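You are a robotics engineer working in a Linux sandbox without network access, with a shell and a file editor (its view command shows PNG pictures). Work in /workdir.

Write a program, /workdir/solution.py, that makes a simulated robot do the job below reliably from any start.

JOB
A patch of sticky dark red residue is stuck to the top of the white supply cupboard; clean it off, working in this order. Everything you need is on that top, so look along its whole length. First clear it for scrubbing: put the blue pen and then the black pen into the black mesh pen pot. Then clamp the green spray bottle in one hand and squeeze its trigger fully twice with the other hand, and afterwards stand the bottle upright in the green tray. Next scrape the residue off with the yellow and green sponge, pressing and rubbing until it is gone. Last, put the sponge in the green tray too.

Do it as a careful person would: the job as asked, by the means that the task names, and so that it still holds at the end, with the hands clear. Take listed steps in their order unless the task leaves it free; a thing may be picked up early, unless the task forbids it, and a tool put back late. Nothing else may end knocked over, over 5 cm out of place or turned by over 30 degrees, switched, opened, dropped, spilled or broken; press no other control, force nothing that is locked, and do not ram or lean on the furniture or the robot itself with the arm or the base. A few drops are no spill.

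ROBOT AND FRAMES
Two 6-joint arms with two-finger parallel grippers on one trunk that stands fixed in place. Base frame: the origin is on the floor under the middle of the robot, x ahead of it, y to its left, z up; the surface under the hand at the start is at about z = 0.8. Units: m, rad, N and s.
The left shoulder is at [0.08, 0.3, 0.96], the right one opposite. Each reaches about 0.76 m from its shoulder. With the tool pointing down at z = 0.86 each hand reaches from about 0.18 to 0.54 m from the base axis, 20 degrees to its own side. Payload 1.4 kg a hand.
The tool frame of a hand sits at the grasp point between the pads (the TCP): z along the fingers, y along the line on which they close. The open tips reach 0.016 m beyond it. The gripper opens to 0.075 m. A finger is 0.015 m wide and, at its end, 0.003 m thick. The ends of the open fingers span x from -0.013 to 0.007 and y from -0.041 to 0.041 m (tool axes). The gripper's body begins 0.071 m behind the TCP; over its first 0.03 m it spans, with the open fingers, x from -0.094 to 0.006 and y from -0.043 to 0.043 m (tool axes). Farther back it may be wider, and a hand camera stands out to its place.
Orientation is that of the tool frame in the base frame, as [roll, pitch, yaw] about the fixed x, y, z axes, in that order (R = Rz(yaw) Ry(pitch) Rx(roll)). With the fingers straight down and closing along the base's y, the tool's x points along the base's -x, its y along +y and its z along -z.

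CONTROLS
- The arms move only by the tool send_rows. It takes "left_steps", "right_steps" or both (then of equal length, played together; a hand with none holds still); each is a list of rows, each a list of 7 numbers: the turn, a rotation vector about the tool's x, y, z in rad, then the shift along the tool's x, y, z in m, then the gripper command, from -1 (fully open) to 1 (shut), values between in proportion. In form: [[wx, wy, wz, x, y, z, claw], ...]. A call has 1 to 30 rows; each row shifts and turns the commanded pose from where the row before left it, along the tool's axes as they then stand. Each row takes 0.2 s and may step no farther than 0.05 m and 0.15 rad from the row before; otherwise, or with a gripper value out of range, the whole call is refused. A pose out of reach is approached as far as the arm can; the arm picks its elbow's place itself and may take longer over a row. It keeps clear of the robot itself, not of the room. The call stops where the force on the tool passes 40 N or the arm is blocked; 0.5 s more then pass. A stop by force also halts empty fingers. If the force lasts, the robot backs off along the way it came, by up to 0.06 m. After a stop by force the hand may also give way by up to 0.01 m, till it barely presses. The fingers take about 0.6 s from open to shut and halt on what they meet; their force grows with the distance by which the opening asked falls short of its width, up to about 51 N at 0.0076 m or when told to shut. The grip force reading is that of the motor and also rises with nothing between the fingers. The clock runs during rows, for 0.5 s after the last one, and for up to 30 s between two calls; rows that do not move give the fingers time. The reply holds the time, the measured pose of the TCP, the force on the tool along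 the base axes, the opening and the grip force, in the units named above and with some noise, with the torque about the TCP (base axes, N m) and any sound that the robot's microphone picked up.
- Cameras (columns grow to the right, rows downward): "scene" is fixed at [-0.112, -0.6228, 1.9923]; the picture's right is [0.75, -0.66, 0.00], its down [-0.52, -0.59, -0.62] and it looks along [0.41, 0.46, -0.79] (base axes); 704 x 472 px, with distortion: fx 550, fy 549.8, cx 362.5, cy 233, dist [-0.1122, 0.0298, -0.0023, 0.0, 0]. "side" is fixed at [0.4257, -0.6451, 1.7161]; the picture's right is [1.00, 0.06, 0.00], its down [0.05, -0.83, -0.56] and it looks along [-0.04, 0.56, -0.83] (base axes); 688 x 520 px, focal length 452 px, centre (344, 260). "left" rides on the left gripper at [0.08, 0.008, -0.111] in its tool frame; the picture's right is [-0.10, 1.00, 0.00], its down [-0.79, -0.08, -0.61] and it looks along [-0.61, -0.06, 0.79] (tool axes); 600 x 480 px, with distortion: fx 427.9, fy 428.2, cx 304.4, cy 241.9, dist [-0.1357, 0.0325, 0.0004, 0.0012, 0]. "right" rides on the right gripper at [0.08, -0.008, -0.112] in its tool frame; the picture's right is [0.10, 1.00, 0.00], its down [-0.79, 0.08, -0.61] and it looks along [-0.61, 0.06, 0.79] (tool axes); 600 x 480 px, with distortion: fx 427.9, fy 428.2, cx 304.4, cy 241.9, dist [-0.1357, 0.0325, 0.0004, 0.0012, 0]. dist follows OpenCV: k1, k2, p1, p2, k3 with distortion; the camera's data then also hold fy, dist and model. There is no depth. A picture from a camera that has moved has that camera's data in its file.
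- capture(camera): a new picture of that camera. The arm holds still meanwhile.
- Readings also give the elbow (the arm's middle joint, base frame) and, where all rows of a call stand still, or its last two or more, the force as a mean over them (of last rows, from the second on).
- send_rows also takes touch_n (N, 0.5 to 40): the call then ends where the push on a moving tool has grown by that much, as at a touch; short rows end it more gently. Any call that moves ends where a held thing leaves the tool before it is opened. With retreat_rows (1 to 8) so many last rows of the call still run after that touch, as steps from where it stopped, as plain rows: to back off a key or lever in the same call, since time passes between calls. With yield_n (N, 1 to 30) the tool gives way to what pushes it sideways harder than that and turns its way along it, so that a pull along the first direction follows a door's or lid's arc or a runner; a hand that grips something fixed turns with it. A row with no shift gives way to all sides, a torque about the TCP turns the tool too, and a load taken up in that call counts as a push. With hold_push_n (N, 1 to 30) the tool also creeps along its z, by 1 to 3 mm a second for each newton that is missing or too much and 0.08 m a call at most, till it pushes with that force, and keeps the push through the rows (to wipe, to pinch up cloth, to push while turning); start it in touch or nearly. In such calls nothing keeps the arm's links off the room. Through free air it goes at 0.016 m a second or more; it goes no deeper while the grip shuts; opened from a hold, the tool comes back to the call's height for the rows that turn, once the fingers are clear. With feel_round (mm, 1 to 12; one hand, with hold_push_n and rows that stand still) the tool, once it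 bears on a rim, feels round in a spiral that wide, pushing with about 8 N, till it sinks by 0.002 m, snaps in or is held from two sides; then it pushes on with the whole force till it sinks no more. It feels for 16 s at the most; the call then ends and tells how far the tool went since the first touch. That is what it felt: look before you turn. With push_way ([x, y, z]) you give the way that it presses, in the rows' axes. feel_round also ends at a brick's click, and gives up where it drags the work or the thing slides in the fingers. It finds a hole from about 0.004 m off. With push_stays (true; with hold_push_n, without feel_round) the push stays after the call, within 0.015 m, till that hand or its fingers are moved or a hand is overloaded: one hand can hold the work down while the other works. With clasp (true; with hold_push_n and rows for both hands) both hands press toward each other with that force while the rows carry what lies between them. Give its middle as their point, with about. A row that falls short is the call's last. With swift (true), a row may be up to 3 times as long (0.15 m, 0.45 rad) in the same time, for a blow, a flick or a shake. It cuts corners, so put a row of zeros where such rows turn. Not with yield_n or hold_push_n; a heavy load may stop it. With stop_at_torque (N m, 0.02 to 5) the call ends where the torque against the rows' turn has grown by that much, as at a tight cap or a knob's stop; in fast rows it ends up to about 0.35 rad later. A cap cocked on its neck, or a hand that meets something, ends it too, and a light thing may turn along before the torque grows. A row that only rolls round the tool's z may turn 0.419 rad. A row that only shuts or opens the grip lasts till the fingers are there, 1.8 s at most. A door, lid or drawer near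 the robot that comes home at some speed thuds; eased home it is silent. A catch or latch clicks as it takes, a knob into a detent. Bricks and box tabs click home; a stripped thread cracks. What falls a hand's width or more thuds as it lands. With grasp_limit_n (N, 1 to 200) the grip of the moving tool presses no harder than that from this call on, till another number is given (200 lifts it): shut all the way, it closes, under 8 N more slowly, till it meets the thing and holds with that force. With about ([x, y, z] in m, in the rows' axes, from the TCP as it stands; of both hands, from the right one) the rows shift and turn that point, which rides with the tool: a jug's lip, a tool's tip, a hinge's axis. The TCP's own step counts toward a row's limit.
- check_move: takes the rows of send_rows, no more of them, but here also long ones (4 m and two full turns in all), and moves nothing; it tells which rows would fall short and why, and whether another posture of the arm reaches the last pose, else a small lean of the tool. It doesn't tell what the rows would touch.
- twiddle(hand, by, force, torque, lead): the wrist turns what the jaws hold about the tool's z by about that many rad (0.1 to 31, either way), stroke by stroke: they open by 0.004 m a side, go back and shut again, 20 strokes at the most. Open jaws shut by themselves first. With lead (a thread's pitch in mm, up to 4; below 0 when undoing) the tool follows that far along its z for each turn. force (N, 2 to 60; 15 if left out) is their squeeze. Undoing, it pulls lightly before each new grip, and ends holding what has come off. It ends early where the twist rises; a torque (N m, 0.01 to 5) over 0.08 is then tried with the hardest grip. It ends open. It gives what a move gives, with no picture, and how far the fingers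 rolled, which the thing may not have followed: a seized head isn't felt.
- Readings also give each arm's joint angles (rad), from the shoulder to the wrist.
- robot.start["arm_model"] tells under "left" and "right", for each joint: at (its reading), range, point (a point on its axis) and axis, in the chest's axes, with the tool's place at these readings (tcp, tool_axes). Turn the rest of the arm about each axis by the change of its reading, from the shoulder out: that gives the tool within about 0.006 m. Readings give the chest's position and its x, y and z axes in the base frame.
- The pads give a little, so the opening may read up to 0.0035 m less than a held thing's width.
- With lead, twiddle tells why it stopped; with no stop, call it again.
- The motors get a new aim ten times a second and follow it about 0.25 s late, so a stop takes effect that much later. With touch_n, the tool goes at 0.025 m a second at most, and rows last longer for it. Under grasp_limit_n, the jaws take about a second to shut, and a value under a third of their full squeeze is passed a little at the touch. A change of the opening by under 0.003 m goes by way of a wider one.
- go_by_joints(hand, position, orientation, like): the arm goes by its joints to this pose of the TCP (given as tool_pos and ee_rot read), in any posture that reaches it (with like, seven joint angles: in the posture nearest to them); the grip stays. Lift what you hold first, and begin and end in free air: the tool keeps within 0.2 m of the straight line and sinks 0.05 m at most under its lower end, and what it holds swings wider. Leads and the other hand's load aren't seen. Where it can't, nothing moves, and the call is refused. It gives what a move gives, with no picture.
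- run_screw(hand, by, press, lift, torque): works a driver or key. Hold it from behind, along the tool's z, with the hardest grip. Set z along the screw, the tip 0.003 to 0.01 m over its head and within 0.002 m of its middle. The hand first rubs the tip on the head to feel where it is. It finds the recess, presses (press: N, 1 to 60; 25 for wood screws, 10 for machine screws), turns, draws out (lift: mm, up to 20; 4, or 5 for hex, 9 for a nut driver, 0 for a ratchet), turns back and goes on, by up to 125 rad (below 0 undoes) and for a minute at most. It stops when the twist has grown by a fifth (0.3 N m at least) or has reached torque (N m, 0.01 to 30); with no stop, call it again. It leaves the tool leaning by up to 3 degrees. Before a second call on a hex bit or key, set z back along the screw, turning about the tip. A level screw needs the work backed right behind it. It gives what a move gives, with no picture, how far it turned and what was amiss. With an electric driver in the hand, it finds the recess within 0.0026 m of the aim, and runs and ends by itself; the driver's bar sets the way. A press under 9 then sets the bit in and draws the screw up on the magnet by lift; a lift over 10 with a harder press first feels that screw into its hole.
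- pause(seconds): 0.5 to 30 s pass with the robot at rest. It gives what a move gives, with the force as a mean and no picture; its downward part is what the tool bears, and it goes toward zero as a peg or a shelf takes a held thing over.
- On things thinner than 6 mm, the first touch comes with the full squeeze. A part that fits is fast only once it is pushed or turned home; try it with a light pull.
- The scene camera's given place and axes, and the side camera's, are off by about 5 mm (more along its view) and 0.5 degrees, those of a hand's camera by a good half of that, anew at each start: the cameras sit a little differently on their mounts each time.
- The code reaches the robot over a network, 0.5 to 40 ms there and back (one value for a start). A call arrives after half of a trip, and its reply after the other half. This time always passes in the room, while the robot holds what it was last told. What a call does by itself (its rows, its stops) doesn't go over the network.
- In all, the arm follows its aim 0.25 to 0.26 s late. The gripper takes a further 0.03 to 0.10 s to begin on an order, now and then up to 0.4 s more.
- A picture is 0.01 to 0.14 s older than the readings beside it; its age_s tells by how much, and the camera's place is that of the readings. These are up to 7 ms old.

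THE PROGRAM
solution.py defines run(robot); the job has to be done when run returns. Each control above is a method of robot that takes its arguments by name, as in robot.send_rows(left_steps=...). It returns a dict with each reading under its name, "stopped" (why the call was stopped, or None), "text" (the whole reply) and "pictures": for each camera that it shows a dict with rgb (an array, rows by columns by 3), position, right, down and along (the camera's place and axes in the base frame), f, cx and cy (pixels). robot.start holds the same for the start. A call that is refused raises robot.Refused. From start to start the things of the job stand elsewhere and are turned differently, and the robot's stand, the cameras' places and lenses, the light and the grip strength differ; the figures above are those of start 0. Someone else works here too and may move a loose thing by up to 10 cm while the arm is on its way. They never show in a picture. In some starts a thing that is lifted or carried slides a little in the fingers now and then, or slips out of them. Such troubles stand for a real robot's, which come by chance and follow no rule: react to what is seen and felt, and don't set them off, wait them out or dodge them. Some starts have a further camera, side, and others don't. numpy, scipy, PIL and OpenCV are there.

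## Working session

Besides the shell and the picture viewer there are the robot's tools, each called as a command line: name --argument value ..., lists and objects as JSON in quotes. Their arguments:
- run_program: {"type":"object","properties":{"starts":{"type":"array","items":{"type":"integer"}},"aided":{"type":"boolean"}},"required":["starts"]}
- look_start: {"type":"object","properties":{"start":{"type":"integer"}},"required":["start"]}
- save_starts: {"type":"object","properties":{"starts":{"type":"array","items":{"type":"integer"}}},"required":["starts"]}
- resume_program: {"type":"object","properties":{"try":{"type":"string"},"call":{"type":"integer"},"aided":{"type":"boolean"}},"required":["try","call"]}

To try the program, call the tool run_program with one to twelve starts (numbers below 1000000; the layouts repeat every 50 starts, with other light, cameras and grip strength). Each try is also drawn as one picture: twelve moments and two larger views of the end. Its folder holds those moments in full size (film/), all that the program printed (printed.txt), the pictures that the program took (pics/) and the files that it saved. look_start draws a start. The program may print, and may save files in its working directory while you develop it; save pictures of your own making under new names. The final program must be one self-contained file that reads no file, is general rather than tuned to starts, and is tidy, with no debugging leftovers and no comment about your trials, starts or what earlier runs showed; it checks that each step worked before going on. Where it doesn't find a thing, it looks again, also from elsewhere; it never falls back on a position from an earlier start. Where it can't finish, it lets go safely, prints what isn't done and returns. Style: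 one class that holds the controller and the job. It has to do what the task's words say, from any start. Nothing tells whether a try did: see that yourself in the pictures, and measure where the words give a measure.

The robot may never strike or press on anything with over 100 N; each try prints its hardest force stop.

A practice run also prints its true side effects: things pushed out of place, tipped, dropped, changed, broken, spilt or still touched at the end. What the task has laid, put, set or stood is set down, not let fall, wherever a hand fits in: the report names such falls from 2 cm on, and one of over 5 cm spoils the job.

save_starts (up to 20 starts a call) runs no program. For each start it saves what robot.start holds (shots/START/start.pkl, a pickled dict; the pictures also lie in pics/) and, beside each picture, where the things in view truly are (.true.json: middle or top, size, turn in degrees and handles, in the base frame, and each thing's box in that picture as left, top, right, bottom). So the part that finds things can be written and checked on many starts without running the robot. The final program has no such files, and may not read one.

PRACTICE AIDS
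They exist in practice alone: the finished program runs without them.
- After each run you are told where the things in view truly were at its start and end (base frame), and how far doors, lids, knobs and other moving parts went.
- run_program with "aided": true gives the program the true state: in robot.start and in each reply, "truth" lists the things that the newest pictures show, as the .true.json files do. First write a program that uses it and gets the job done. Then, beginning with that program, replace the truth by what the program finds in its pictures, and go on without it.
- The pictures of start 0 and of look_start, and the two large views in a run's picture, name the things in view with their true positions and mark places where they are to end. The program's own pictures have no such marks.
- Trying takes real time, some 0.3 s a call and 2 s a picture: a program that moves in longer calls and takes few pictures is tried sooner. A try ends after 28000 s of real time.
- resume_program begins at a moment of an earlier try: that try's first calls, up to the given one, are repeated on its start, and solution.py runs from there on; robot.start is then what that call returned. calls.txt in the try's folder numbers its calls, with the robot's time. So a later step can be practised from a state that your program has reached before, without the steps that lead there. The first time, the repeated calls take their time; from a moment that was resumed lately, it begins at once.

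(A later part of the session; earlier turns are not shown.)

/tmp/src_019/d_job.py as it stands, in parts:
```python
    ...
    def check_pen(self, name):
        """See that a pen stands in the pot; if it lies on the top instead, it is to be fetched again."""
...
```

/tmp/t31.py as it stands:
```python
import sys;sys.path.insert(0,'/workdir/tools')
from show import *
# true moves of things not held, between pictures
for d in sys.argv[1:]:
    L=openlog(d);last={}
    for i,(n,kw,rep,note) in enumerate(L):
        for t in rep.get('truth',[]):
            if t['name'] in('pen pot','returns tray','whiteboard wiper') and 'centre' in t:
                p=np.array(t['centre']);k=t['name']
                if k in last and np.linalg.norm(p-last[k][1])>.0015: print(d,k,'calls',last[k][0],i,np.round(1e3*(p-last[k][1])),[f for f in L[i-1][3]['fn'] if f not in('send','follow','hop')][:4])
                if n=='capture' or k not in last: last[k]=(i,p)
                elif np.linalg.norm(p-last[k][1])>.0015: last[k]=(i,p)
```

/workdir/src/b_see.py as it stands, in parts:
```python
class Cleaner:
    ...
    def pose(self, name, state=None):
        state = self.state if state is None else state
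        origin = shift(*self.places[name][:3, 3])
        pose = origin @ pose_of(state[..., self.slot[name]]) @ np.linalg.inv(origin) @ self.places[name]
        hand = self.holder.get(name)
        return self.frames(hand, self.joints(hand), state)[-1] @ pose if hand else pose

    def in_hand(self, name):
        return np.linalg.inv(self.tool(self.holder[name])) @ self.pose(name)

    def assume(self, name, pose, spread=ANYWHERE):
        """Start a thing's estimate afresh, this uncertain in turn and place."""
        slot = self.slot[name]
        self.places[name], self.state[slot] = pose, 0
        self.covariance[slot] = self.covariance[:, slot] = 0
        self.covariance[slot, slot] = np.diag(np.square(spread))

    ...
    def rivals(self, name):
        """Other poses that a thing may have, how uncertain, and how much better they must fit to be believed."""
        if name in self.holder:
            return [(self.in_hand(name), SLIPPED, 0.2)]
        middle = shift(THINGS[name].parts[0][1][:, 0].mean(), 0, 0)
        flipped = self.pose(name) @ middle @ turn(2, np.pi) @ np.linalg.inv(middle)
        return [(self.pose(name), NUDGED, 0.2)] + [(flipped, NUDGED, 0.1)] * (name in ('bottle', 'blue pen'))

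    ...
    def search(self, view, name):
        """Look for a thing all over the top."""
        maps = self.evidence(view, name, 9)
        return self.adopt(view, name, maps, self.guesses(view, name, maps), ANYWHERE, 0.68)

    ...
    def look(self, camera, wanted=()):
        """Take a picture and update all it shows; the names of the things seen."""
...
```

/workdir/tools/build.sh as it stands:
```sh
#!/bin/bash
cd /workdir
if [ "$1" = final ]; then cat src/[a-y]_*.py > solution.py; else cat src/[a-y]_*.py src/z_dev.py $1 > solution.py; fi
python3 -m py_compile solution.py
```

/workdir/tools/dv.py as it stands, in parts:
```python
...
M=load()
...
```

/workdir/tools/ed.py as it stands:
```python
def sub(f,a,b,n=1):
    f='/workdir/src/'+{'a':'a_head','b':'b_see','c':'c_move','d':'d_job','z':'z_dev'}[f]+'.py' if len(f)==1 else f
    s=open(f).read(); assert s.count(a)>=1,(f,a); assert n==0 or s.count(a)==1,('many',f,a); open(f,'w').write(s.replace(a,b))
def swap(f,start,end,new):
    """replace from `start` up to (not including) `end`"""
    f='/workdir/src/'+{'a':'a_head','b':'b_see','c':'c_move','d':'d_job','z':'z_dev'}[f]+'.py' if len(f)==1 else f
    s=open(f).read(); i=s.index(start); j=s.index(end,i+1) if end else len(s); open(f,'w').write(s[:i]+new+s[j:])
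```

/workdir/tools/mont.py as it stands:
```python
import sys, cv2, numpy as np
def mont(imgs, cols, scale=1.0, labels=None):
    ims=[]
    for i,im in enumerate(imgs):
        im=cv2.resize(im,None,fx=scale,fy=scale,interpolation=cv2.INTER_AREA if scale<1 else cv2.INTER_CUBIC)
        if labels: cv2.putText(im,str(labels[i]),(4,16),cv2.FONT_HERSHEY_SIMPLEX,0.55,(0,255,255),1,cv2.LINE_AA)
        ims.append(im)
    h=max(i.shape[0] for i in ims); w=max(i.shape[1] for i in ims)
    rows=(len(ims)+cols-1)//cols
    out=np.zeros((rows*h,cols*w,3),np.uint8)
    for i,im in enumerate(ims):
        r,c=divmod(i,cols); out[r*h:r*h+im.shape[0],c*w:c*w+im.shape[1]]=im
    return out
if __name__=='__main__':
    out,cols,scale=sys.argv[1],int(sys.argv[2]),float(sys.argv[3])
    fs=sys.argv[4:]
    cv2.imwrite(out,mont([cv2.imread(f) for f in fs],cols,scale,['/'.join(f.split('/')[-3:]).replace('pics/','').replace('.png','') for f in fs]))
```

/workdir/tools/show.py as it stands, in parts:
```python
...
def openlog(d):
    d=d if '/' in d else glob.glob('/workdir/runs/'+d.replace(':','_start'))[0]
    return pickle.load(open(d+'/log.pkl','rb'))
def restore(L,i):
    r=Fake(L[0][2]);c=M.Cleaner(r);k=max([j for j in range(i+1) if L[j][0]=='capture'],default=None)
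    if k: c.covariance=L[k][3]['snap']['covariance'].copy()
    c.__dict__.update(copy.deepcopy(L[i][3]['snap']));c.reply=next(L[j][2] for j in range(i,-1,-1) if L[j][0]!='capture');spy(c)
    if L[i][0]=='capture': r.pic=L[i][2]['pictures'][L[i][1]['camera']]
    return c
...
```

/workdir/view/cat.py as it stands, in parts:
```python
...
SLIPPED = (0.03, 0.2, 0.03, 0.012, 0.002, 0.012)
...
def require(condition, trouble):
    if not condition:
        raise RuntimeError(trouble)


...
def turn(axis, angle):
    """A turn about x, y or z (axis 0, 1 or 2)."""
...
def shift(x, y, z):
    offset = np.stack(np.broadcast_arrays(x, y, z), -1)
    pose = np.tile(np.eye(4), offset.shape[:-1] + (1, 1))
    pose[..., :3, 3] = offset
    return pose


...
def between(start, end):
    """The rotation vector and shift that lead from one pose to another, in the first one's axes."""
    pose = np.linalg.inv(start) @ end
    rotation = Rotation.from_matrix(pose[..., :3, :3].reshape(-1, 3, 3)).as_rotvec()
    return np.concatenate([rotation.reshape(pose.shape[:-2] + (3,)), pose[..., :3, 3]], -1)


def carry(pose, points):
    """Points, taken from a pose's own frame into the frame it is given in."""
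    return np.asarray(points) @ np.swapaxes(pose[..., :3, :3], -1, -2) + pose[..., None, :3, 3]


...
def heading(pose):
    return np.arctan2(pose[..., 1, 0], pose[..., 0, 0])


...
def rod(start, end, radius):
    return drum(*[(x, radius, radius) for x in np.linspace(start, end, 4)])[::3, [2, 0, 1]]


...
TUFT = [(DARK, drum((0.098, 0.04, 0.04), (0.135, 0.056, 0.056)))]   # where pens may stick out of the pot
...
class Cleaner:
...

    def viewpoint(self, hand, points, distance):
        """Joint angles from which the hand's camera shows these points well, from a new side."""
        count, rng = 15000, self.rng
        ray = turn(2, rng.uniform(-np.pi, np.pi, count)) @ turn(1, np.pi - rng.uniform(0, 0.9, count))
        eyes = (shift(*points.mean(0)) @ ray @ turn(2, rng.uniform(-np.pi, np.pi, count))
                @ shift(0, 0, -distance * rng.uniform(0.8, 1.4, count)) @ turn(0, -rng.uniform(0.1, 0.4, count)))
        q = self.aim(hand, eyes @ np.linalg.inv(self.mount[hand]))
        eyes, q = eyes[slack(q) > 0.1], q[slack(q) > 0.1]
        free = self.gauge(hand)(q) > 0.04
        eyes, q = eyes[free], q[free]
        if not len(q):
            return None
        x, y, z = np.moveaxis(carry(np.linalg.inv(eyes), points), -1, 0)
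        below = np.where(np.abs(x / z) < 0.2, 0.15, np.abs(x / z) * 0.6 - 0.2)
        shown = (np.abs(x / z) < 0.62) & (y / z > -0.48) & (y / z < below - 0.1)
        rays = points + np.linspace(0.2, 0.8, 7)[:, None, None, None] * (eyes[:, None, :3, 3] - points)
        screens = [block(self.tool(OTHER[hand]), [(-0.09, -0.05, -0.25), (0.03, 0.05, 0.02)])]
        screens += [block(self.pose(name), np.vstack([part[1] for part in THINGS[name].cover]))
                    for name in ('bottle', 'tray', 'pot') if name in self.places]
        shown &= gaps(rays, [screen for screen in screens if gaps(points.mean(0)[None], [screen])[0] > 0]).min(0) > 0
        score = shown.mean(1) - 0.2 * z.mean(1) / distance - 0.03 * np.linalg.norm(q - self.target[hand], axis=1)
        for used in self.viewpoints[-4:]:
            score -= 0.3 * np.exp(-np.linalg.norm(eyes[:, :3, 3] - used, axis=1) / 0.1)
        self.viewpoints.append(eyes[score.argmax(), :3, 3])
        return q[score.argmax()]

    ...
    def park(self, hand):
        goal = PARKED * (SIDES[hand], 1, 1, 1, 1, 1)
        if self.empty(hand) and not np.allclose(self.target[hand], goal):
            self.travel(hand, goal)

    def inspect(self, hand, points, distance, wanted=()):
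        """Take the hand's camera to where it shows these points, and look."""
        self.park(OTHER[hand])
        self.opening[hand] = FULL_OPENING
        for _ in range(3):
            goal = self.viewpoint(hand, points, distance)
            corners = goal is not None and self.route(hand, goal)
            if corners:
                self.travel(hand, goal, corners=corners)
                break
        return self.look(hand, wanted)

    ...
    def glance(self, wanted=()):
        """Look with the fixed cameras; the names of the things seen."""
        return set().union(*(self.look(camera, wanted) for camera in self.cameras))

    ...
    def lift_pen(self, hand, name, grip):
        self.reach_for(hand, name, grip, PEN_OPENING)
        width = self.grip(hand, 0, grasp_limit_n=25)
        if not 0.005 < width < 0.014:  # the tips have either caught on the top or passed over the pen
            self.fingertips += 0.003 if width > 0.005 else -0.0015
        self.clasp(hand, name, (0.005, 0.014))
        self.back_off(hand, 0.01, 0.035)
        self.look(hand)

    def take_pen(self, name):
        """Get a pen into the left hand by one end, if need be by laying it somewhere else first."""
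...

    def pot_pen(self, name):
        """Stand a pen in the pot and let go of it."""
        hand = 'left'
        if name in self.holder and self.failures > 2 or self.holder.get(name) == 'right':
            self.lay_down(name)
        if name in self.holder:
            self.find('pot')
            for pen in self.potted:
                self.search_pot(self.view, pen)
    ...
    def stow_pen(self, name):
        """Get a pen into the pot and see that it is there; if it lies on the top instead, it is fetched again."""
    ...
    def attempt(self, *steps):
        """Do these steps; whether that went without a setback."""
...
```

```bash
cd /workdir && export OMP_NUM_THREADS=1 && python3 /tmp/t31.py $(ls runs | grep -E '^(019|021|030)' | sed 's/_start/:/') | grep -v tray; cat > /tmp/t40.py <<'EOF'
import sys;sys.path.insert(0,'/workdir/tools')
from show import *
np.set_printoptions(precision=3,suppress=True,linewidth=200)
L=openlog(sys.argv[1])
for i in range(int(sys.argv[2]),int(sys.argv[3])):
    c=restore(L,i)
    print(i,L[i][0],[ (t['name'],t.get('centre'),t.get('turn_deg',t.get('turn'))) for t in L[i][2].get('truth',[]) if 'pen' in t['name']])
    for n in ('pot','blue pen','black pen'):
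        if n in c.places: print('    ',n,c.pose(n)[:3,3],c.pose(n)[:3,0] if 'pen' in n else '')
print([t for t in L[i][2].get('truth',[]) if 'pen' in t['name']])
EOF
python3 /tmp/t40.py 029:57 67 82
```

```text
67 capture [('pen', [0.663, 0.251, 0.871], None), ('pen pot', [0.662, 0.273, 0.849], None), ('pen', [0.694, 0.277, 1.021], None)]
     pot [0.67 0.27 0.8 ] 
     blue pen [0.683 0.25  0.866] [-0.2   -0.298  0.934]
     black pen [0.69  0.274 1.018] [-0.128  0.034 -0.991]
68 capture [('pen', [0.663, 0.251, 0.871], None), ('pen pot', [0.662, 0.273, 0.849], None), ('pen', [0.694, 0.277, 1.021], None)]
     pot [0.67 0.27 0.8 ] 
     blue pen [0.683 0.25  0.866] [-0.2   -0.298  0.934]
     black pen [0.693 0.274 1.019] [-0.119  0.036 -0.992]
69 capture [('pen', [0.663, 0.251, 0.871], None), ('pen pot', [0.662, 0.273, 0.849], None), ('pen', [0.694, 0.277, 1.021], None)]
     pot [0.67  0.271 0.8  ] 
     blue pen [0.683 0.25  0.866] [-0.2   -0.298  0.933]
     black pen [0.693 0.274 1.019] [-0.119  0.036 -0.992]
70 send_rows [('pen', [0.663, 0.251, 0.871], None), ('pen pot', [0.662, 0.273, 0.849], None), ('pen', [0.686, 0.278, 0.986], None)]
     pot [0.67 0.27 0.8 ] 
     blue pen [0.682 0.25  0.866] [-0.2   -0.298  0.933]
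     black pen [0.685 0.275 0.985] [-0.124  0.029 -0.992]
71 send_rows [('pen', [0.663, 0.251, 0.871], None), ('pen pot', [0.662, 0.273, 0.849], None), ('pen', [0.686, 0.279, 0.983], None)]
     pot [0.67 0.27 0.8 ] 
     blue pen [0.682 0.25  0.866] [-0.2   -0.298  0.933]
     black pen [0.686 0.277 0.981] [-0.129  0.033 -0.991]
72 send_rows [('pen', [0.692, 0.265, 0.863], None), ('pen pot', [0.695, 0.273, 0.849], None), ('pen', [0.687, 0.283, 0.889], None)]
     pot [0.67 0.27 0.8 ] 
     blue pen [0.682 0.25  0.866] [-0.2   -0.298  0.933]
     black pen [0.673 0.279 0.883] [-0.127  0.032 -0.991]
73 capture [('pen', [0.692, 0.265, 0.863], None), ('pen pot', [0.695, 0.273, 0.849], None), ('pen', [0.687, 0.283, 0.889], None)]
     pot [0.67 0.27 0.8 ] 
     blue pen [0.682 0.25  0.866] [-0.2   -0.298  0.933]
     black pen [0.673 0.279 0.883] [-0.127  0.032 -0.991]
74 capture [('pen', [0.692, 0.265, 0.863], None), ('pen pot', [0.695, 0.273, 0.849], None), ('pen', [0.687, 0.283, 0.889], None)]
     pot [0.67 0.27 0.8 ] 
     blue pen [0.682 0.25  0.866] [-0.2   -0.298  0.933]
     black pen [0.673 0.279 0.883] [-0.127  0.032 -0.991]
75 capture [('pen', [0.692, 0.265, 0.863], None), ('pen pot', [0.695, 0.273, 0.849], None), ('pen', [0.687, 0.283, 0.889], None)]
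     pot [0.702 0.27  0.8  ] 
     blue pen [0.682 0.25  0.865] [-0.199 -0.298  0.933]
     black pen [0.672 0.279 0.883] [-0.127  0.032 -0.991]
76 send_rows [('pen', [0.693, 0.264, 0.863], None), ('pen pot', [0.695, 0.273, 0.849], None), ('pen', [0.682, 0.284, 0.866], None)]
     pot [0.702 0.27  0.8  ] 
     blue pen [0.682 0.25  0.865] [-0.2   -0.298  0.933]
     black pen [0.672 0.279 0.883] [-0.127  0.033 -0.991]
77 send_rows [('pen', [0.693, 0.264, 0.863], None), ('pen pot', [0.695, 0.273, 0.849], None), ('pen', [0.686, 0.279, 0.864], None)]
     pot [0.702 0.27  0.8  ] 
     blue pen [0.682 0.25  0.865] [-0.2   -0.298  0.933]
     black pen [0.672 0.279 0.883] [-0.127  0.033 -0.991]
78 send_rows [('pen', [0.693, 0.264, 0.863], None), ('pen pot', [0.695, 0.273, 0.849], None), ('pen', [0.686, 0.279, 0.864], None)]
     pot [0.702 0.27  0.8  ] 
     blue pen [0.682 0.25  0.865] [-0.2   -0.298  0.933]
     black pen [0.672 0.279 0.883] [-0.127  0.033 -0.991]
79 send_rows [('pen', [0.693, 0.264, 0.863], None), ('pen pot', [0.695, 0.273, 0.849], None), ('pen', [0.686, 0.279, 0.864], None)]
     pot [0.702 0.27  0.8  ] 
     blue pen [0.682 0.25  0.865] [-0.2   -0.298  0.933]
     black pen [0.672 0.279 0.883] [-0.127  0.033 -0.991]
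80 capture [('pen', [0.693, 0.264, 0.863], None), ('pen pot', [0.695, 0.273, 0.849], None), ('pen', [0.686, 0.279, 0.864], None)]
     pot [0.702 0.27  0.8  ] 
     blue pen [0.682 0.25  0.865] [-0.2   -0.298  0.933]
     black pen [0.672 0.279 0.883] [-0.127  0.033 -0.991]
81 send_rows [('pen', [0.693, 0.264, 0.863], None), ('pen pot', [0.695, 0.273, 0.849], None), ('pen', [0.686, 0.279, 0.864], None)]
     pot [0.702 0.27  0.8  ] 
     blue pen [0.702 0.263 0.86 ] [-0.493 -0.197  0.848]
     black pen [0.672 0.279 0.883] [-0.127  0.033 -0.991]
[{'name': 'pen', 'centre': [0.693, 0.264, 0.863], 'size': [0.142, 0.012, 0.01], 'yaw': -151.0, 'tilt': 124, 'foot_top_z': [0.801, 0.925]}, {'name': 'pen pot', 'centre': [0.695, 0.273, 0.849], 'size': [0.08, 0.08, 0.098], 'yaw': -171.0, 'tilt': 0, 'foot_top_z': [0.8, 0.898]}, {'name': 'pen', 'centre': [0.686, 0.279, 0.864], 'size': [0.142, 0.012, 0.01], 'yaw': -154.0, 'tilt': 57, 'foot_top_z': [0.801, 0.926]}]
```

```bash
cd /workdir && export OMP_NUM_THREADS=1 && cat > /tmp/t41.py <<'EOF'
import sys;sys.path.insert(0,'/workdir/tools')
from show import *
np.set_printoptions(precision=1,suppress=True,linewidth=200)
# pen tip relative to the pot, true vs believed, just before and after the descent
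def ends(t):
    y=np.radians(t['yaw']);a=np.radians(t.get('tilt',90))
    return np.array(t['centre']),y,a
for d in sys.argv[1:]:
    L=openlog(d)
    for i,(n,kw,rep,note) in enumerate(L):
        if n=='send_rows' and note['fn'][1:3]==['grip','pot_pen']:
            j=max(j for j in range(i) if L[j][0]=='send_rows')
            for k in (j-1,j):
                c=restore(L,k);name=next(iter(c.holder));P=c.pose(name);pot=c.pose('pot')[:3,3]
                tr=L[k][2].get('truth',[]);tp=[t for t in tr if t['name']=='pen pot'];pens=[t for t in tr if t['name']=='pen']
                if not tp or not pens: continue
                t=min(pens,key=lambda t:np.linalg.norm(t['centre']-P[:3,3]));ax=P[:3,0]*-np.sign(P[2,0])
                print(d,k,name[:3],'mid est',1e3*(P[:3,3]-pot),'true',1e3*(np.array(t['centre'])-tp[0]['centre']+(0,0,.049)),'axis est',100*ax,'yaw',t['yaw'],'tilt',t.get('tilt'),t.get('foot_top_z'))
EOF
python3 /tmp/t41.py 029:57 029:51 030:57 030:54 030:56 030:66
```

```text
029:57 33 blu mid est [ 11.5 -23.1 180.4] true [  6. -28. 182.] axis est [ -8.2  19.  -97.8] yaw -70.0 tilt 79 [0.911, 1.053]
029:57 34 blu mid est [ 3.2 -3.5 82.9] true [-2. -8. 85.] axis est [ -8.7  18.9 -97.8] yaw -69.0 tilt 79 [0.814, 0.956]
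029:57 71 bla mid est [ 15.8   6.1 181.4] true [ 24.   6. 183.] axis est [-12.9   3.3 -99.1] yaw -169.0 tilt 80 [0.912, 1.054]
029:57 72 bla mid est [ 3.   8.8 83.2] true [-8. 10. 89.] axis est [-12.7   3.2 -99.1] yaw -177.0 tilt 61 [0.824, 0.953]
029:51 33 blu mid est [ 16.9 -18.9 181.2] true [ 16. -20. 179.] axis est [-13.3  14.5 -98. ] yaw 134.0 tilt 80 [0.908, 1.05]
029:51 34 blu mid est [ 2.9 -3.9 84. ] true [ 3. -6. 81.] axis est [-13.4  14.4 -98. ] yaw 135.0 tilt 80 [0.81, 0.952]
029:51 62 bla mid est [ 21.7 -15.3 182.7] true [ 22. -15. 184.] axis est [-14.   -3.1 -99. ] yaw 3.0 tilt 82 [0.913, 1.055]
029:51 63 bla mid est [  7.4 -17.1  82.3] true [-3. -9. 84.] axis est [-14.7  -2.9 -98.9] yaw 1.0 tilt 81 [0.813, 0.955]
030:57 34 blu mid est [ 11.8 -20.5 179.5] true [  5. -24. 182.] axis est [-12.   14.2 -98.3] yaw -53.0 tilt 80 [0.911, 1.053]
030:57 35 blu mid est [ 0.7 -6.6 82.4] true [ -6. -10.  85.] axis est [-12.   14.1 -98.3] yaw -53.0 tilt 80 [0.814, 0.956]
030:57 62 bla mid est [ 10.2 -25.9 182.4] true [  6. -27. 185.] axis est [-17.    8.5 -98.2] yaw -27.0 tilt 78 [0.915, 1.056]
030:57 63 bla mid est [ -6.2 -18.6  83.7] true [-11. -19.  87.] axis est [-16.8   8.5 -98.2] yaw -28.0 tilt 78 [0.816, 0.957]
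030:54 32 blu mid est [  4.7 -13.1 181.3] true [  5. -19. 176.] axis est [ -6.7   2.8 -99.7] yaw -25.0 tilt 85 [0.905, 1.047]
030:54 33 blu mid est [ -1.7 -11.3  83. ] true [ -1. -17.  78.] axis est [ -6.7   2.8 -99.7] yaw -25.0 tilt 85 [0.807, 0.949]
030:54 80 bla mid est [ -8.7  25.3 179.7] true [ -9.  24. 180.] axis est [ -4.4  -3.9 -99.8] yaw 36.0 tilt 87 [0.909, 1.051]
030:54 81 bla mid est [-10.1  22.   83.9] true [-11.  21.  85.] axis est [ -3.4  -4.3 -99.9] yaw 48.0 tilt 87 [0.814, 0.957]
030:56 32 blu mid est [ 17.1  -5.2 183.3] true [ 15.  -2. 179.] axis est [-14.5   1.7 -98.9] yaw 173.0 tilt 82 [0.908, 1.05]
030:56 33 blu mid est [ 2.9 -3.5 84.7] true [ 0. -2. 80.] axis est [-14.3   1.6 -99. ] yaw 173.0 tilt 82 [0.809, 0.951]
030:56 60 bla mid est [ 10.6  17.  180.9] true [  9.  19. 179.] axis est [ -6.9   1.  -99.8] yaw -10.0 tilt 86 [0.908, 1.05]
030:56 61 bla mid est [ 5.2 20.2 96.5] true [ 3. 19. 95.] axis est [ -4.6   0.9 -99.9] yaw -16.0 tilt 87 [0.824, 0.967]
030:66 31 blu mid est [  5.3  -4.4 182.5] true [  5.  -7. 181.] axis est [ -5.1   3.2 -99.8] yaw -39.0 tilt 87 [0.91, 1.053]
030:66 32 blu mid est [ 1.2 -0.2 85.5] true [ 2. -3. 85.] axis est [ -4.3   3.2 -99.9] yaw -43.0 tilt 88 [0.814, 0.956]
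030:66 84 bla mid est [ 11.1   8.8 181.8] true [ 10.   4. 180.] axis est [ -9.3   0.4 -99.6] yaw -3.0 tilt 85 [0.909, 1.052]
030:66 85 bla mid est [ 1.6  8.8 82.9] true [ 0.  5. 82.] axis est [ -9.1   0.2 -99.6] yaw -3.0 tilt 85 [0.811, 0.953]
```

```bash
cd /workdir && export OMP_NUM_THREADS=1 && cat > /tmp/t42.py <<'EOF'
import sys;sys.path.insert(0,'/workdir/tools')
from show import *
np.set_printoptions(precision=0,suppress=True,linewidth=200)
out=[]
for d in sys.argv[1:]:
    L=openlog(d)
    for i,(n,kw,rep,note) in enumerate(L):
        if n=='send_rows' and note['fn'][1:3]==['grip','pot_pen']:
            j=max(j for j in range(i) if L[j][0]=='send_rows');k=j-1
            c=restore(L,k);name=next(iter(c.holder));P=c.pose(name);pot=c.pose('pot')[:3,3]
            tr=L[k][2].get('truth',[]);tp=[t for t in tr if t['name']=='pen pot'];pens=[t for t in tr if t['name']=='pen']
            if not tp or not pens: continue
            t=min(pens,key=lambda t:np.linalg.norm(t['centre']-P[:3,3]));ax=P[:3,0]*-np.sign(P[2,0])
            mid=np.array(t['centre'])-tp[0]['centre']+(0,0,.049);est=P[:3,3]-pot
            # pen's own z is toward the palm when it lay flat: lean about the closing axis from tilt
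            lean=np.degrees(np.arccos(min(1,(t['foot_top_z'][1]-t['foot_top_z'][0])/.1435)))
            y=np.radians(t['yaw']);up=np.sign(P[2,0])
            out.append((np.linalg.norm((mid-est)[:2]),'%s %d %s err %s estlean %.0f tilt %d yaw %d estyaw %.0f esttilt %.0f'%(d,k,name[:3],1e3*(mid-est),np.degrees(np.arccos(-ax[2])),t.get('tilt',0),t['yaw'],np.degrees(M.heading(P)),np.degrees(np.arccos(P[2,2])))))
out.sort(reverse=True)
print(len(out),np.percentile([o[0] for o in out],[50,90,99])*1e3)
for o in out[:25]: print(o[1])
print('--- by tilt')
import re
def dt(o):
    m=re.search(r'tilt (\d+) .* esttilt (\d+)',o[1]);return abs(int(m[1])-int(m[2]))
for o in sorted(out,key=dt,reverse=True)[:15]: print(o[1])
EOF
python3 /tmp/t42.py $(ls runs | grep -E '^(019|021|029|030)' | sed 's/_start/:/')
```

```text
72 [4. 7. 8.]
021:26 66 blu err [-8. -1. -1.] estlean 9 tilt 81 yaw 175 estyaw 172 esttilt 81
030:55 31 blu err [-8. -2. -4.] estlean 9 tilt 81 yaw 162 estyaw 162 esttilt 81
021:21 33 blu err [ 8. -3. -2.] estlean 12 tilt 79 yaw 114 estyaw 112 esttilt 78
029:57 71 bla err [ 8. -0.  2.] estlean 8 tilt 80 yaw -169 estyaw 165 esttilt 83
030:57 34 blu err [-7. -4.  3.] estlean 11 tilt 80 yaw -53 estyaw -50 esttilt 79
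030:59 71 bla err [-6. -4. -6.] estlean 9 tilt 82 yaw -144 estyaw 36 esttilt 82
029:21 32 blu err [ 7. -2. -0.] estlean 12 tilt 79 yaw 113 estyaw 113 esttilt 78
021:28 57 bla err [-7.  1. -9.] estlean 4 tilt 89 yaw -96 estyaw 56 esttilt 87
029:57 33 blu err [-5. -5.  2.] estlean 12 tilt 79 yaw -70 estyaw -67 esttilt 78
029:50 32 blu err [ 1. -7. -4.] estlean 9 tilt 80 yaw -18 estyaw -16 esttilt 81
021:22 60 bla err [-6.  4. -7.] estlean 17 tilt 75 yaw 167 estyaw 165 esttilt 73
030:65 63 bla err [-7. -0. -7.] estlean 7 tilt 82 yaw 179 estyaw 175 esttilt 83
030:62 79 bla err [-6.  4. -4.] estlean 8 tilt 82 yaw -173 estyaw 10 esttilt 82
030:54 32 blu err [ 0. -6. -5.] estlean 4 tilt 85 yaw -25 estyaw -22 esttilt 86
021:25 91 bla err [-5.  1. -6.] estlean 3 tilt 87 yaw 157 estyaw -25 esttilt 88
021:25 31 blu err [-5. -2.  3.] estlean 9 tilt 82 yaw 167 estyaw 165 esttilt 81
021:19 69 bla err [-2. -5.  4.] estlean 10 tilt 80 yaw -36 estyaw -33 esttilt 80
030:55 59 bla err [-4.  4. -5.] estlean 19 tilt 76 yaw 176 estyaw -2 esttilt 71
021:29 57 bla err [-5. -0. -8.] estlean 7 tilt 84 yaw -167 estyaw 15 esttilt 83
021:22 32 blu err [-4.  3.  1.] estlean 8 tilt 82 yaw -27 estyaw -23 esttilt 82
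030:66 84 bla err [-1. -5. -2.] estlean 5 tilt 85 yaw -3 estyaw -2 esttilt 85
029:63 61 bla err [-5.  0. -5.] estlean 6 tilt 87 yaw -108 estyaw -129 esttilt 85
029:52 61 bla err [-5. -2. -0.] estlean 9 tilt 82 yaw -5 estyaw 169 esttilt 81
030:61 80 bla err [-3.  3. -7.] estlean 11 tilt 78 yaw 140 estyaw -42 esttilt 79
030:77 32 blu err [-2. -4.  0.] estlean 9 tilt 81 yaw -5 estyaw -8 esttilt 81
--- by tilt
030:55 59 bla err [-4.  4. -5.] estlean 19 tilt 76 yaw 176 estyaw -2 esttilt 71
030:64 58 bla err [-4.  2. -4.] estlean 10 tilt 86 yaw 161 estyaw -18 esttilt 81
029:58 47 blu err [-0.  4.  2.] estlean 6 tilt 88 yaw 159 estyaw 162 esttilt 84
029:57 71 bla err [ 8. -0.  2.] estlean 8 tilt 80 yaw -169 estyaw 165 esttilt 83
021:26 92 bla err [-3.  1.  3.] estlean 13 tilt 80 yaw 13 estyaw -166 esttilt 77
021:28 57 bla err [-7.  1. -9.] estlean 4 tilt 89 yaw -96 estyaw 56 esttilt 87
021:22 60 bla err [-6.  4. -7.] estlean 17 tilt 75 yaw 167 estyaw 165 esttilt 73
029:63 61 bla err [-5.  0. -5.] estlean 6 tilt 87 yaw -108 estyaw -129 esttilt 85
029:53 32 blu err [ 0. -1. -0.] estlean 13 tilt 79 yaw 173 estyaw 172 esttilt 77
021:21 33 blu err [ 8. -3. -2.] estlean 12 tilt 79 yaw 114 estyaw 112 esttilt 78
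030:57 34 blu err [-7. -4.  3.] estlean 11 tilt 80 yaw -53 estyaw -50 esttilt 79
029:21 32 blu err [ 7. -2. -0.] estlean 12 tilt 79 yaw 113 estyaw 113 esttilt 78
029:57 33 blu err [-5. -5.  2.] estlean 12 tilt 79 yaw -70 estyaw -67 esttilt 78
029:50 32 blu err [ 1. -7. -4.] estlean 9 tilt 80 yaw -18 estyaw -16 esttilt 81
030:65 63 bla err [-7. -0. -7.] estlean 7 tilt 82 yaw 179 estyaw 175 esttilt 83
```

```bash
cd /workdir && export OMP_NUM_THREADS=1 && cat tools/dv.py && cat > /tmp/t43.py <<'EOF'
import sys;sys.path.insert(0,'/workdir/tools')
from show import *
np.set_printoptions(precision=0,suppress=True,linewidth=200)
# wrong in-hand turn put into the estimate: do the looks over the pot mend it?
def looks(L,idx,angle,cams):
    c=restore(L,idx[0]);name=next(iter(c.holder));before=c.in_hand(name)
    if angle:
        piv=M.shift(0,0,.011);sl=c.slot[name];cov=c.covariance.copy()
        c.places[name]=piv@M.turn(1,angle)@np.linalg.inv(piv)@before;c.state[sl]=0
    res=[]
    for i in idx:
        cam=L[i][1]['camera']
        if cam not in cams: continue
        c.robot.pic=L[i][2]['pictures'][cam];res.append('S' if name in c.look(cam) else '-')
    a=c.in_hand(name)[:3,0];b=before[:3,0]
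    return '%s %3.0f'%(''.join(res),np.degrees(np.arcsin(np.cross(b,a)[1]))),name
for d in sys.argv[1:]:
    L=openlog(d)
    for i,(n,kw,rep,note) in enumerate(L):
        if n=='capture' and note['fn'][:3]==['capture','look','pot_pen'] and 'carry_to' in L[i-1][3]['fn']:
            idx=[j for j in range(i,i+3) if L[j][0]=='capture']
            r=[looks(L,idx,a,('left','scene')) for a in (0,.3,-.3)]
            print(d,i,r[0][1][:3],*[x[0] for x in r],sep=' | ',flush=True)
EOF
timeout 570 python3 /tmp/t43.py 029:57 030:54 030:55 030:56 030:57 030:59 030:60 030:61 030:62
```

```text
"""offline helpers"""
import sys,pickle,json,time,glob,os;sys.path.insert(0,'/workdir/tools')
import numpy as np,cv2
from mont import mont
np.set_printoptions(precision=3,suppress=True,linewidth=200)
def load():
    src=''.join(open(f).read() for f in sorted(glob.glob('/workdir/src/[a-y]_*.py')))
    open('/workdir/view/cat.py','w').write(src);sys.path.insert(0,'/workdir/view');import cat;return cat
M=load()
def truth(things):
    d={};pens=[]
    for t in things:
        n=t['name']
        if 'top' in t: continue
        if n=='pen':
            if not any(np.allclose(t['centre'],p[:3,3]) for p in pens): pens.append(M.shift(*t['centre'])@M.turn(2,np.radians(t['yaw'])))
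        k={'returns tray':'tray','small spray bottle':'bottle','whiteboard wiper':'wiper','pen pot':'pot'}.get(n)
        if k: d[k]=M.shift(*t['centre'][:2],t['foot_top_z'][0])@M.turn(2,np.radians(t['yaw']+180*(k=='bottle')))@M.shift(-.0085*(k=='bottle'),0,0)
        if n=='sponge':
            c=np.array(t['corners']);a,b=c[1]-c[0],c[2]-c[1];a=a if np.linalg.norm(a[:2])>np.linalg.norm(b[:2]) else b
            d['sponge']=M.shift(*t['centre'][:2],t['centre'][2]-.016)@M.turn(2,np.arctan2(a[1],a[0]))
    d['pens']=pens;return d
def start_truth(s): return truth(sum([json.load(open(f))['things'] for f in sorted(glob.glob(f'/workdir/shots/{s}/pics/*.true.json'))[::-1]],[]))
def errors(c,T):
    out=[]
    for n in M.THINGS:
        if n not in c.places: out.append(f'{n[:5]} ----');continue
        p=c.pose(n);t=T.get(n) if 'pen' not in n else min(T['pens'],key=lambda t:np.linalg.norm(t[:3,3]-p[:3,3]),default=None)
        if t is None: out.append(f'{n[:5]} ??');continue
        if n=='black pen': t=t@M.shift(-.004,0,0)
        a=np.degrees(M.heading(p)-M.heading(t));per=360 if n in('bottle','blue pen') else 180;a=0 if n=='pot' else (a+per/2)%per-per/2
        out.append('%s %3.0f %3.0f %3.0f°'%(n[:5],*(1e3*(p-t)[:2,3]),a))
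    return ' | '.join(out)
def picture(c,view,mask=False,scale=1):
    im=np.clip(np.nan_to_num(view.rgb[...,::-1])**.8*200,0,255).astype('uint8');im=cv2.resize(im,None,fx=scale,fy=scale,interpolation=cv2.INTER_CUBIC)
    def dots(parts,pose,maps):
        rim=M.outline(view,parts,pose,3)
        if not rim.count: return
        u=np.clip(0.0006*view.focal/np.linalg.norm(M.carry(pose,parts[0][1]).mean(0)),1,2.5);off,vis=M.edges(view,maps,rim,3,u);off=off/u
        for p,o,v in zip(rim.pixels,off,vis):
            if np.abs(p).max()<3000: cv2.circle(im,tuple(np.rint(((p+.5)*scale-.5)*8).astype(int)),5,(160,160,160) if not v else (255,255,0) if abs(o)<1.5 else (0,0,255) if np.isnan(o) else (255,0,255),-1,cv2.LINE_AA,3)
    for n in c.places:
        T=np.linalg.inv(c.eye(view))@c.pose(n);dots(M.THINGS[n].parts,T,c.evidence(view,n,np.linalg.norm(M.carry(T,M.THINGS[n].parts[0][1]).mean(0))))
    if view.camera in M.SIDES: dots(M.gripper(c.reply[view.camera+'_opening']).parts,np.linalg.inv(c.mount[view.camera]),view.maps)
    if mask:
        d=cv2.resize(c.cover(view)[0],im.shape[1::-1],interpolation=cv2.INTER_NEAREST)<50;e=cv2.morphologyEx(d.astype('uint8'),cv2.MORPH_GRADIENT,np.ones((2,2)))>0;im[e]=(0,255,255)
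    return im
class Fake:
    def __init__(s,start): s.start=start;s.pic=None
    def capture(s,camera): return {'pictures':{camera:s.pic}}
def spy(c):
    cap=c.capture
    def f(cam): c.view=cap(cam);return c.view
    c.capture=f
NAMES={'returns tray':'tray','small spray bottle':'bottle','whiteboard wiper':'wiper','pen pot':'pot','sponge':'sponge'}
MID={'tray':(0,0,.025),'bottle':(.0085,0,.1125),'wiper':(0,0,.014),'pot':(0,0,.049),'sponge':(0,0,.016),'blue pen':(0,0,0),'black pen':(0,0,0)}
def versus(c,things,names=None):
    out=[]
    for n in M.THINGS:
        if n not in c.places or (names is not None and n not in names): continue
        P=c.pose(n);p=M.carry(P,[MID[n]])[0];ts=[t for t in things if 'centre' in t and (NAMES.get(t['name'])==n or t['name']=='pen'==n[-3:])]
        if not ts: continue
        t=min(ts,key=lambda t:np.linalg.norm(t['centre']-p));e=1e3*(p-t['centre'])
        tilt=np.degrees(np.arcsin(abs(P[2,0])) if 'pen' in n else np.arccos(min(1,P[2,2])))
        out.append('%s%s %.0f %.0f %.0f'%(n[:3],'*'*(n in c.holder),*e)+(' t%.0f/%s'%(tilt,t.get('tilt','')) if tilt>2 or t.get('tilt',0)>2 else ''))
    return ' | '.join(out)
029:57 | 29 | blu | S-   0 | S-   9 | S-   0
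029:57 | 67 | bla | S-  -1 | SS -12 | S- -17
030:54 | 28 | blu | S-   0 | S-  15 | S-  -3
030:54 | 76 | bla | S-   0 | S-   6 | S- -17
030:55 | 28 | blu | S-   0 | S-   4 | S-  -3
030:55 | 56 | bla | S-   0 | S-   3 | S- -17
030:56 | 29 | blu | SS   1 | SS   2 | SS   0
030:56 | 55 | bla | SS  -0 | SS  -0 | SS -14
030:57 | 29 | blu | S-   0 | S-  16 | S-  -0
030:57 | 58 | bla | S-   0 | S-  17 | S-  -8
030:59 | 39 | blu | SS  -0 | SS  -0 | SS  -1
030:59 | 67 | bla | S-   0 | S-  11 | S-  -6
030:60 | 42 | blu | SS   0 | SS   1 | SS  -0
030:60 | 86 | bla | S-   0 | S-  15 | S- -18
030:61 | 50 | blu | SS   0 | SS   1 | SS  -1
030:61 | 76 | bla | S-   0 | S-  16 | S-  -7
030:62 | 28 | blu | S-  -0 | S-  14 | S- -16
030:62 | 75 | bla | S-   0 | S-  15 | S- -18
```

```bash
cd /workdir && cat > /tmp/e3.py <<'EOF'
import sys;sys.path.insert(0,'/workdir/tools')
from ed import *
sub('b','''            return [(self.in_hand(name), SLIPPED, 0.2)]
''','''            angles = (0, -0.25, 0.25, -0.5, 0.5) if 'pen' in name else (0,)
            return [(turn(1, angle) @ self.in_hand(name), SLIPPED, 0.2) for angle in angles]
''')
sub('c','''    def viewpoint(self, hand, points, distance):''','''    def viewpoint(self, hand, points, distance, slant):''')
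sub('c','np.pi - rng.uniform(0, 0.9, count))','np.pi - rng.uniform(*slant, count))')
sub('c','''    def inspect(self, hand, points, distance, wanted=()):
        """Take the hand's camera to where it shows these points, and look."""''','''    def inspect(self, hand, points, distance, wanted=(), slant=(0, 0.9)):
        """Take the hand's camera to where it shows these points at such a slant from upright, and look."""''')
sub('c','self.viewpoint(hand, points, distance)','self.viewpoint(hand, points, distance, slant)')
sub('d','''    def pot_pen(self, name):''','''    def check_pen(self, name):
        """See from the side how a pen hangs over the pot, since its own hand's camera hardly shows it turning."""
        before = self.in_hand(name)
        self.assume(name, before, SLIPPED)
        points = np.vstack([carry(self.pose(name), rod(-0.07, 0.07, 0)), carry(self.pose('pot'), TUFT[0][1][::3])])
        seen = any(name in self.inspect('right', points, 0.32, slant=(0.9, 1.4)) for _ in range(3))
        self.park('right')
        note('check pen', seen, between(before, self.in_hand(name)))
        require(seen or self.failures > 1, f'the {name} is not seen in the fingers')
        require(np.linalg.norm(between(before, self.in_hand(name))[:3]) < 0.1, f'the {name} has turned in the fingers')

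    def pot_pen(self, name):''')
sub('d','''        self.look(hand)
        self.glance(['pot'])
        require(np.linalg.norm((self.pose('pot') - pot)''','''        self.check_pen(name)
        self.glance(['pot'])
        require(np.linalg.norm((self.pose('pot') - pot)''')
EOF
python3 /tmp/e3.py && cat > tools/x_pen.py <<'EOF'
RESUME=('029_start57', 66)
def _main(c):
    for _ in range(5):
        if c.attempt(lambda: c.stow_pen('black pen')): break
        c.failures += 1
        c.attempt(c.recover)
    c.glance()
EOF
tools/build.sh tools/x_pen.py; sed -n 60,72p runs/029_start57/calls.txt; export OMP_NUM_THREADS=1; timeout 500 python3 tools/ksim.py 0:3 2>&1 | tail
```

```text
60 116.5 s send_rows
61 116.6 s capture
62 119.2 s send_rows
63 120.8 s send_rows
64 120.8 s capture
65 127.1 s send_rows
66 129.2 s send_rows
67 129.3 s capture
68 129.7 s capture
69 130.3 s capture
70 132.7 s send_rows
71 133.9 s send_rows
72 136.4 s send_rows
0/0 b(0.44 -0.10 0) all done| spo 0.13 | pg0.3 pg0.1 bg0.3 bs0.0 ss1.2 | rows 1441 cpu 30 !pot_pen<stow_pen:pot -0.042
1/0 b(0.40 -0.02 -4) all done| spo 0.31 | pg2.1 pg0.6 bg0.4 bs0.0 ss2.0 | rows 1414 cpu 33 !pot_pen<stow_pen:pot -0.042
2/0 b(0.49 0.00 0) all done| spo 0.46 | pg0.1 pg0.1 bg0.3 bs0.1 ss5.2 | rows 1438 cpu 28 !pot_pen<stow_pen:pot -0.042
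3/0 b(0.40 0.04 3) no free way for the right arm x2; all done| bla 0.00, spo 0.16 | pg0.4 pg5.2 sp0.3 pg0.2 bg0.4 bs0.0 ss1.3 | rows 1515 cpu 42 !pot_pen<stow_pen:pot -0.042
```

```bash
cd /workdir && cat tools/ksim.py
```

```text
"""ksim.py starts.. [-m move things at random] [-sN seed] [-v]: the planner on an ideal kinematic robot with ideal sight"""
import sys;sys.path.insert(0,'/workdir/tools')
from dv import *
from scipy.spatial.transform import Rotation as Rot
from multiprocessing import Pool
import io,contextlib,traceback
M.FRICTION[:]=0;M.STIFFNESS=M.STIFFNESS*1e6
OPT=[x for x in sys.argv[1:] if x[0]=='-'];V='-v' in OPT
def stack():
    fr=sys._getframe(1);out=[]
    while fr:
        if 'cat.py' in fr.f_code.co_filename and fr.f_code.co_name not in('hop','send','follow','glide','bring','attempt','work','<lambda>','<genexpr>'): out.append(fr.f_code.co_name)
        fr=fr.f_back
    return '<'.join(out[:3])
def footprint(n,P):
    c=np.vstack([p[1] for p in M.THINGS[n].cover]);lo,hi=c.min(0),c.max(0)
    if n=='bottle': lo[0],hi[0]=-.041,.041
    return M.carry(P,np.mgrid[lo[0]:hi[0]:9j,lo[1]:hi[1]:9j,0:1].reshape(3,-1).T)[:,:2]
class Sim:
    class Refused(Exception): pass
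    def __init__(s,S,seed):
        s.start=pickle.load(open(f'/workdir/shots/{S}/start.pkl','rb'));s.rng=rng=np.random.default_rng(seed*1000+S)
        T=start_truth(S);p=T.pop('pens');rng.shuffle(p);T['blue pen'],T['black pen']=p[:2];s.W=T
        s.corner=T['wiper'][:2,3]-(.304,.1);s.residue=s.corner+(.123,.3);s.held={};s.rubs=0;s.warn={};s.calls=0;s.rows=0;s.inpot=set();s.events=[]
        s.r={k:v for k,v in s.start.items() if k!='pictures'};s.cmd={}
        for h in M.SIDES: s.cmd[h]=M.pose_of([*Rot.from_euler('xyz',s.r[h+'_ee_rot']).as_rotvec(),*s.r[h+'_tool_pos']]);s.put(h)
        if '-m' in OPT: s.nudge(rng.choice(['blue pen','black pen','bottle','bottle','sponge','pot','tray']))
        for o in OPT:
            if o[:2]=='-b': s.W['bottle']=M.shift(*s.W['bottle'][:3,3])@M.turn(2,rng.uniform(-np.pi,np.pi) if o=='-b' else np.radians(float(o[2:])))
    def nudge(s,n):
        for _ in range(200):
            a=s.rng.uniform(-np.pi,np.pi);d=s.rng.uniform(.04,.1);P=M.shift(d*np.cos(a),d*np.sin(a),0)@s.W[n];f=footprint(n,P)
            if (f>s.corner+.01).all() and (f<s.corner+(.41,.79)).all() and np.linalg.norm(f-s.residue,axis=1).min()>.03 and all(np.linalg.norm(f[:,None]-footprint(m,s.W[m]),axis=-1).min()>.025 for m in s.W if m!=n):
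                s.W[n]=P;s.events.append(f'moved {n}');return
    def put(s,h):
        q=M.inverse(h,s.cmd[h]);g=-M.SIDES[h];s.r[h+'_joint angles']=[g*q[0],q[1],0,q[2],q[3],g*q[4]+np.pi/2,g*q[5]]
        s.r[h+'_tool_pos']=s.cmd[h][:3,3];s.r[h+'_ee_rot']=Rot.from_matrix(s.cmd[h][:3,:3]).as_euler('xyz')
        for n,(hh,G) in s.held.items():
            if hh==h: s.W[n]=s.cmd[h]@G
        return q
    def flag(s,what,v):
        k=(stack(),what);s.warn[k]=min(v,s.warn.get(k,9))
    def pause(s,seconds): return dict(s.r,stopped=None,text='')
    def go_by_joints(s,hand,position,orientation,like):
        P=M.pose_of([*Rot.from_euler('xyz',orientation).as_rotvec(),*position]);step=M.between(s.cmd[hand],P)
        n=3;poses=s.cmd[hand]@M.pose_of(np.linspace(0,1,n+1)[:,None]*step)
        return s.send_rows(**{hand+'_steps':[[*r,1-2*s.c.opening[hand]/.075] for r in M.between(poses[:-1],poses[1:])]})
    def send_rows(s,**kw):
        h=next(k[:-6] for k in kw if k.endswith('_steps'));s.calls+=1;text='';qs=[];st=stack();c=s.c
        for row in kw[h+'_steps']:
            assert np.linalg.norm(row[:3])<=.15 and np.linalg.norm(row[3:6])<=.05,row
            s.cmd[h]=s.cmd[h]@M.pose_of(row[:6]);qs.append(s.put(h));s.rows+=1
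        qs=np.array(qs)
        if M.slack(qs).min()<0: s.flag('slack',M.slack(qs).min())
        if len(c.places)>3 and not st.startswith('grip') and 'get_ready' not in st:
            ign=['top']+['tuft']*('pen' in st)
            centres,radii=c.spheres(h,qs,c.tool_spheres(h));solids=c.solids(c.holder)
            ok=M.slack(qs)>.03
            if ok.any() and c.clearance(h,qs[ok],ign).min()<.002:
                names=[n for n,_,_ in solids]+['arm']
                base=c.clearance(h,qs[ok],ign+names).min()
                if base<.002 and 'set_down' not in st: s.flag('room',base)
                for n in names*int(base>=.002):
                    if n=='pot' and st.startswith('stow_pen') or 'set_down' in st: continue
                    v=c.clearance(h,qs[ok],ign+[m for m in names if m!=n]).min()
                    if v<.002 and not(n=='bottle' and ('reach_for' in st or 'back_off' in st)) and not(n=='sponge' and ('reach_for' in st or 'back_off' in st)) and not('pen' in n and ('reach_for' in st or 'back_off' in st)): s.flag(n,v)
        o=(1-row[6])/2*.075;w,f=0,0
        for n,P in s.W.items():
            x,y,z=M.carry(np.linalg.inv(P),s.cmd[h][None,:3,3])[0];ww=0
            if 'pen' in n and abs(x)<.07 and np.hypot(y,z)<.02 and n not in s.inpot: ww=.0095
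            if n=='bottle' and np.hypot(x,y)<.03: ww=.024 if .19<z<.23 else .052 if .14<z<.18 and n in s.held and s.held[n][0]!=h else .026 if .1<z<.19 else 0
            if n=='sponge' and np.hypot(x,y)<.03 and z<.04: ww=.06
            if ww>o:
                w,f=(.041,6) if n=='sponge' else (ww,50)
                if ww==.052: text='heard: click'
                else: s.held.setdefault(n,(h,np.linalg.inv(s.cmd[h])@P))
            elif s.held.get(n,' ')[0]==h:
                del s.held[n]
                if 'pen' in n and np.linalg.norm((P-s.W['pot'])[:2,3])<.035:
                    a=s.rng.uniform(0,7);s.inpot.add(n);s.W[n]=M.shift(*s.W['pot'][:3,3])@M.turn(2,a)@M.shift(.01,0,.063)@M.turn(1,-1.05)
                else:
                    s.W[n]=M.resting(P,M.TOP+.005*('pen' in n));s.events.append('%s down tilt %.2f'%(n[:3],np.arccos(min(1,P[2,2]))))
        s.r[h+'_opening'],s.r[h+'_grasp_force']=max(o,w),f
        if V: print(s.calls,h[0],len(qs),st,s.cmd[h][:3,3],qs[-1])
        return dict(s.r,stopped=None,text=text)
class C(M.Cleaner):
    def clearance(c,h,q,ign=()): return c.gauge(h,ign)(q)
    def look(c,camera,wanted=()):
        s=c.robot;seen=set();c.view=M.SimpleNamespace(camera=camera)
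        for n,P in s.W.items():
            if n in c.potted or (n=='sponge' and n in c.holder): continue
            if camera in M.SIDES:
                x,y,z=M.carry(np.linalg.inv(c.tool(camera)@c.mount[camera])@P,[MID[n] if n!='bottle' else (0,0,.17)])[0]
                if not(z>.03 and abs(x/z)<.75 and abs(y/z)<.65) and n not in c.holder and not (n=='pot' and any('pen' in k for k in c.holder)): continue
            c.assume(n,np.linalg.inv(c.tool(c.holder[n]))@P if n in c.holder else P);seen.add(n)
        return seen
    def search_pot(c,view,n):
        if n in c.robot.inpot: c.assume(n,c.robot.W[n])
        return n in c.robot.inpot
    def search(c,view,n): return n not in c.robot.inpot
    def redness(c,grid,step):
        s=c.robot;s.rubs+=1;spots={1:[(0,0,.025)],2:[(0,.065,.008),(0,-.06,.005)],3:[(.035,-.07,.006)]}.get(s.rubs,[])
        return sum((np.linalg.norm(grid-s.residue-(x,y),axis=-1)<r for x,y,r in spots),np.zeros(grid.shape[:2]))
def one(job):
    S,seed=job;s=Sim(S,seed);c=s.c=C(s);notes=[];M.note=lambda *a:(notes.append(a),V and print('NOTE',*a));t=time.process_time();out=io.StringIO();b=s.W['bottle']
    with contextlib.redirect_stdout(sys.stdout if V else out):
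        try: c.work()
        except Exception: print(traceback.format_exc()[-600:])
    from collections import Counter;txt='; '.join(k[:40 if 'not done' in k else 600]+' x%d'%v*(v>1) for k,v in Counter(out.getvalue().replace('setback: ','').split('\n')).items() if k)
    costs=[a[0][:1]+a[0].split()[-1][:1]+'%.1f'%(np.min(a[1]) if 'grip' in a[0] else a[-1]) for a in notes if 'grip' in a[0] or 'spot' in a[0] or 'turn' in a[0] or 'shift' in a[0]]
    return '%d/%d b(%.2f %.2f %.0f) %s| %s | %s | rows %d cpu %.0f %s'%(S,seed,*b[:2,3],np.degrees(M.heading(b)),txt,', '.join(s.events).replace('bot down tilt 0.00, ','').replace(' down tilt',''),' '.join(costs),s.rows,time.process_time()-t,' '.join('!%s:%s %.3f'%(*k,v) for k,v in s.warn.items()))
if __name__=='__main__':
    a=[j for x in sys.argv[1:] if x[0]!='-' for j in (range(int(x.split(':')[0]),int(x.split(':')[1])+1) if ':' in x else [int(x)])];seed=next((int(x[2:]) for x in OPT if x[1]=='s'),0)
    with Pool(2) as p:
        for r in (map if V else p.imap)(one,[(S,seed) for S in a]): print(r,flush=True)
```

resume_program --try "029_start57" --call 66 --aided true

```text
start 57: the program ran to its end; ended at 183 s after 23 calls; force stops 0; side effects: none; picture: runs/031_start57/film.png
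truly, at the start (base frame, m): pen middle [0.488, 0.267, 0.805], turned 44.0 degrees; pen pot middle [0.662, 0.273, 0.849], turned -172.0 degrees; pen middle [0.422, 0.124, 0.805], turned -19.0 degrees; small spray bottle middle [0.396, -0.031, 0.912], turned 13.0 degrees; small spray bottle trigger middle [0.366, -0.038, 0.98], turned to -0.0 degrees (shut 0.0, open 20.0); returns tray top [0.62, -0.01, 0.803], turned 0.0 degrees; sponge middle [0.421, -0.338, 0.816]; returns tray middle [0.62, -0.01, 0.825], turned 180.0 degrees; whiteboard wiper middle [0.62, -0.35, 0.814], turned -180.0 degrees; packed tray middle [0.476, 0.55, 0.755], turned -90.0 degrees; right supply cupboard door middle [0.325, -0.249, 0.541], turned to 0.0 degrees (shut 0.0, open 108.0); left supply cupboard door middle [0.325, 0.149, 0.541], turned to 0.0 degrees (shut 0.0, open 108.0)
truly, at the end (base frame, m): pen middle [0.658, 0.266, 0.863], turned -88.0 degrees; pen pot middle [0.662, 0.273, 0.849], turned -172.0 degrees; pen middle [0.669, 0.267, 0.864], turned -91.0 degrees; small spray bottle middle [0.396, -0.031, 0.912], turned 13.0 degrees; small spray bottle trigger middle [0.366, -0.038, 0.98], turned to -0.0 degrees (shut 0.0, open 20.0); returns tray top [0.62, -0.01, 0.803], turned 0.0 degrees; sponge middle [0.421, -0.338, 0.816]; returns tray middle [0.62, -0.01, 0.825], turned 180.0 degrees; packed tray middle [0.476, 0.55, 0.755], turned -90.0 degrees
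truly, parts that move: small spray bottle trigger turns from 0 (shut) to 20 (open) degrees: -0 at the start, -0 to -0 on the way, -0 at the end; right supply cupboard door turns from 0 (shut) to 108 (open) degrees: 0 at the start, 0 to 0 on the way, 0 at the end; left supply cupboard door turns from 0 (shut) to 108 (open) degrees: 0 at the start, 0 to 0 on the way, 0 at the end
cpu 11
```

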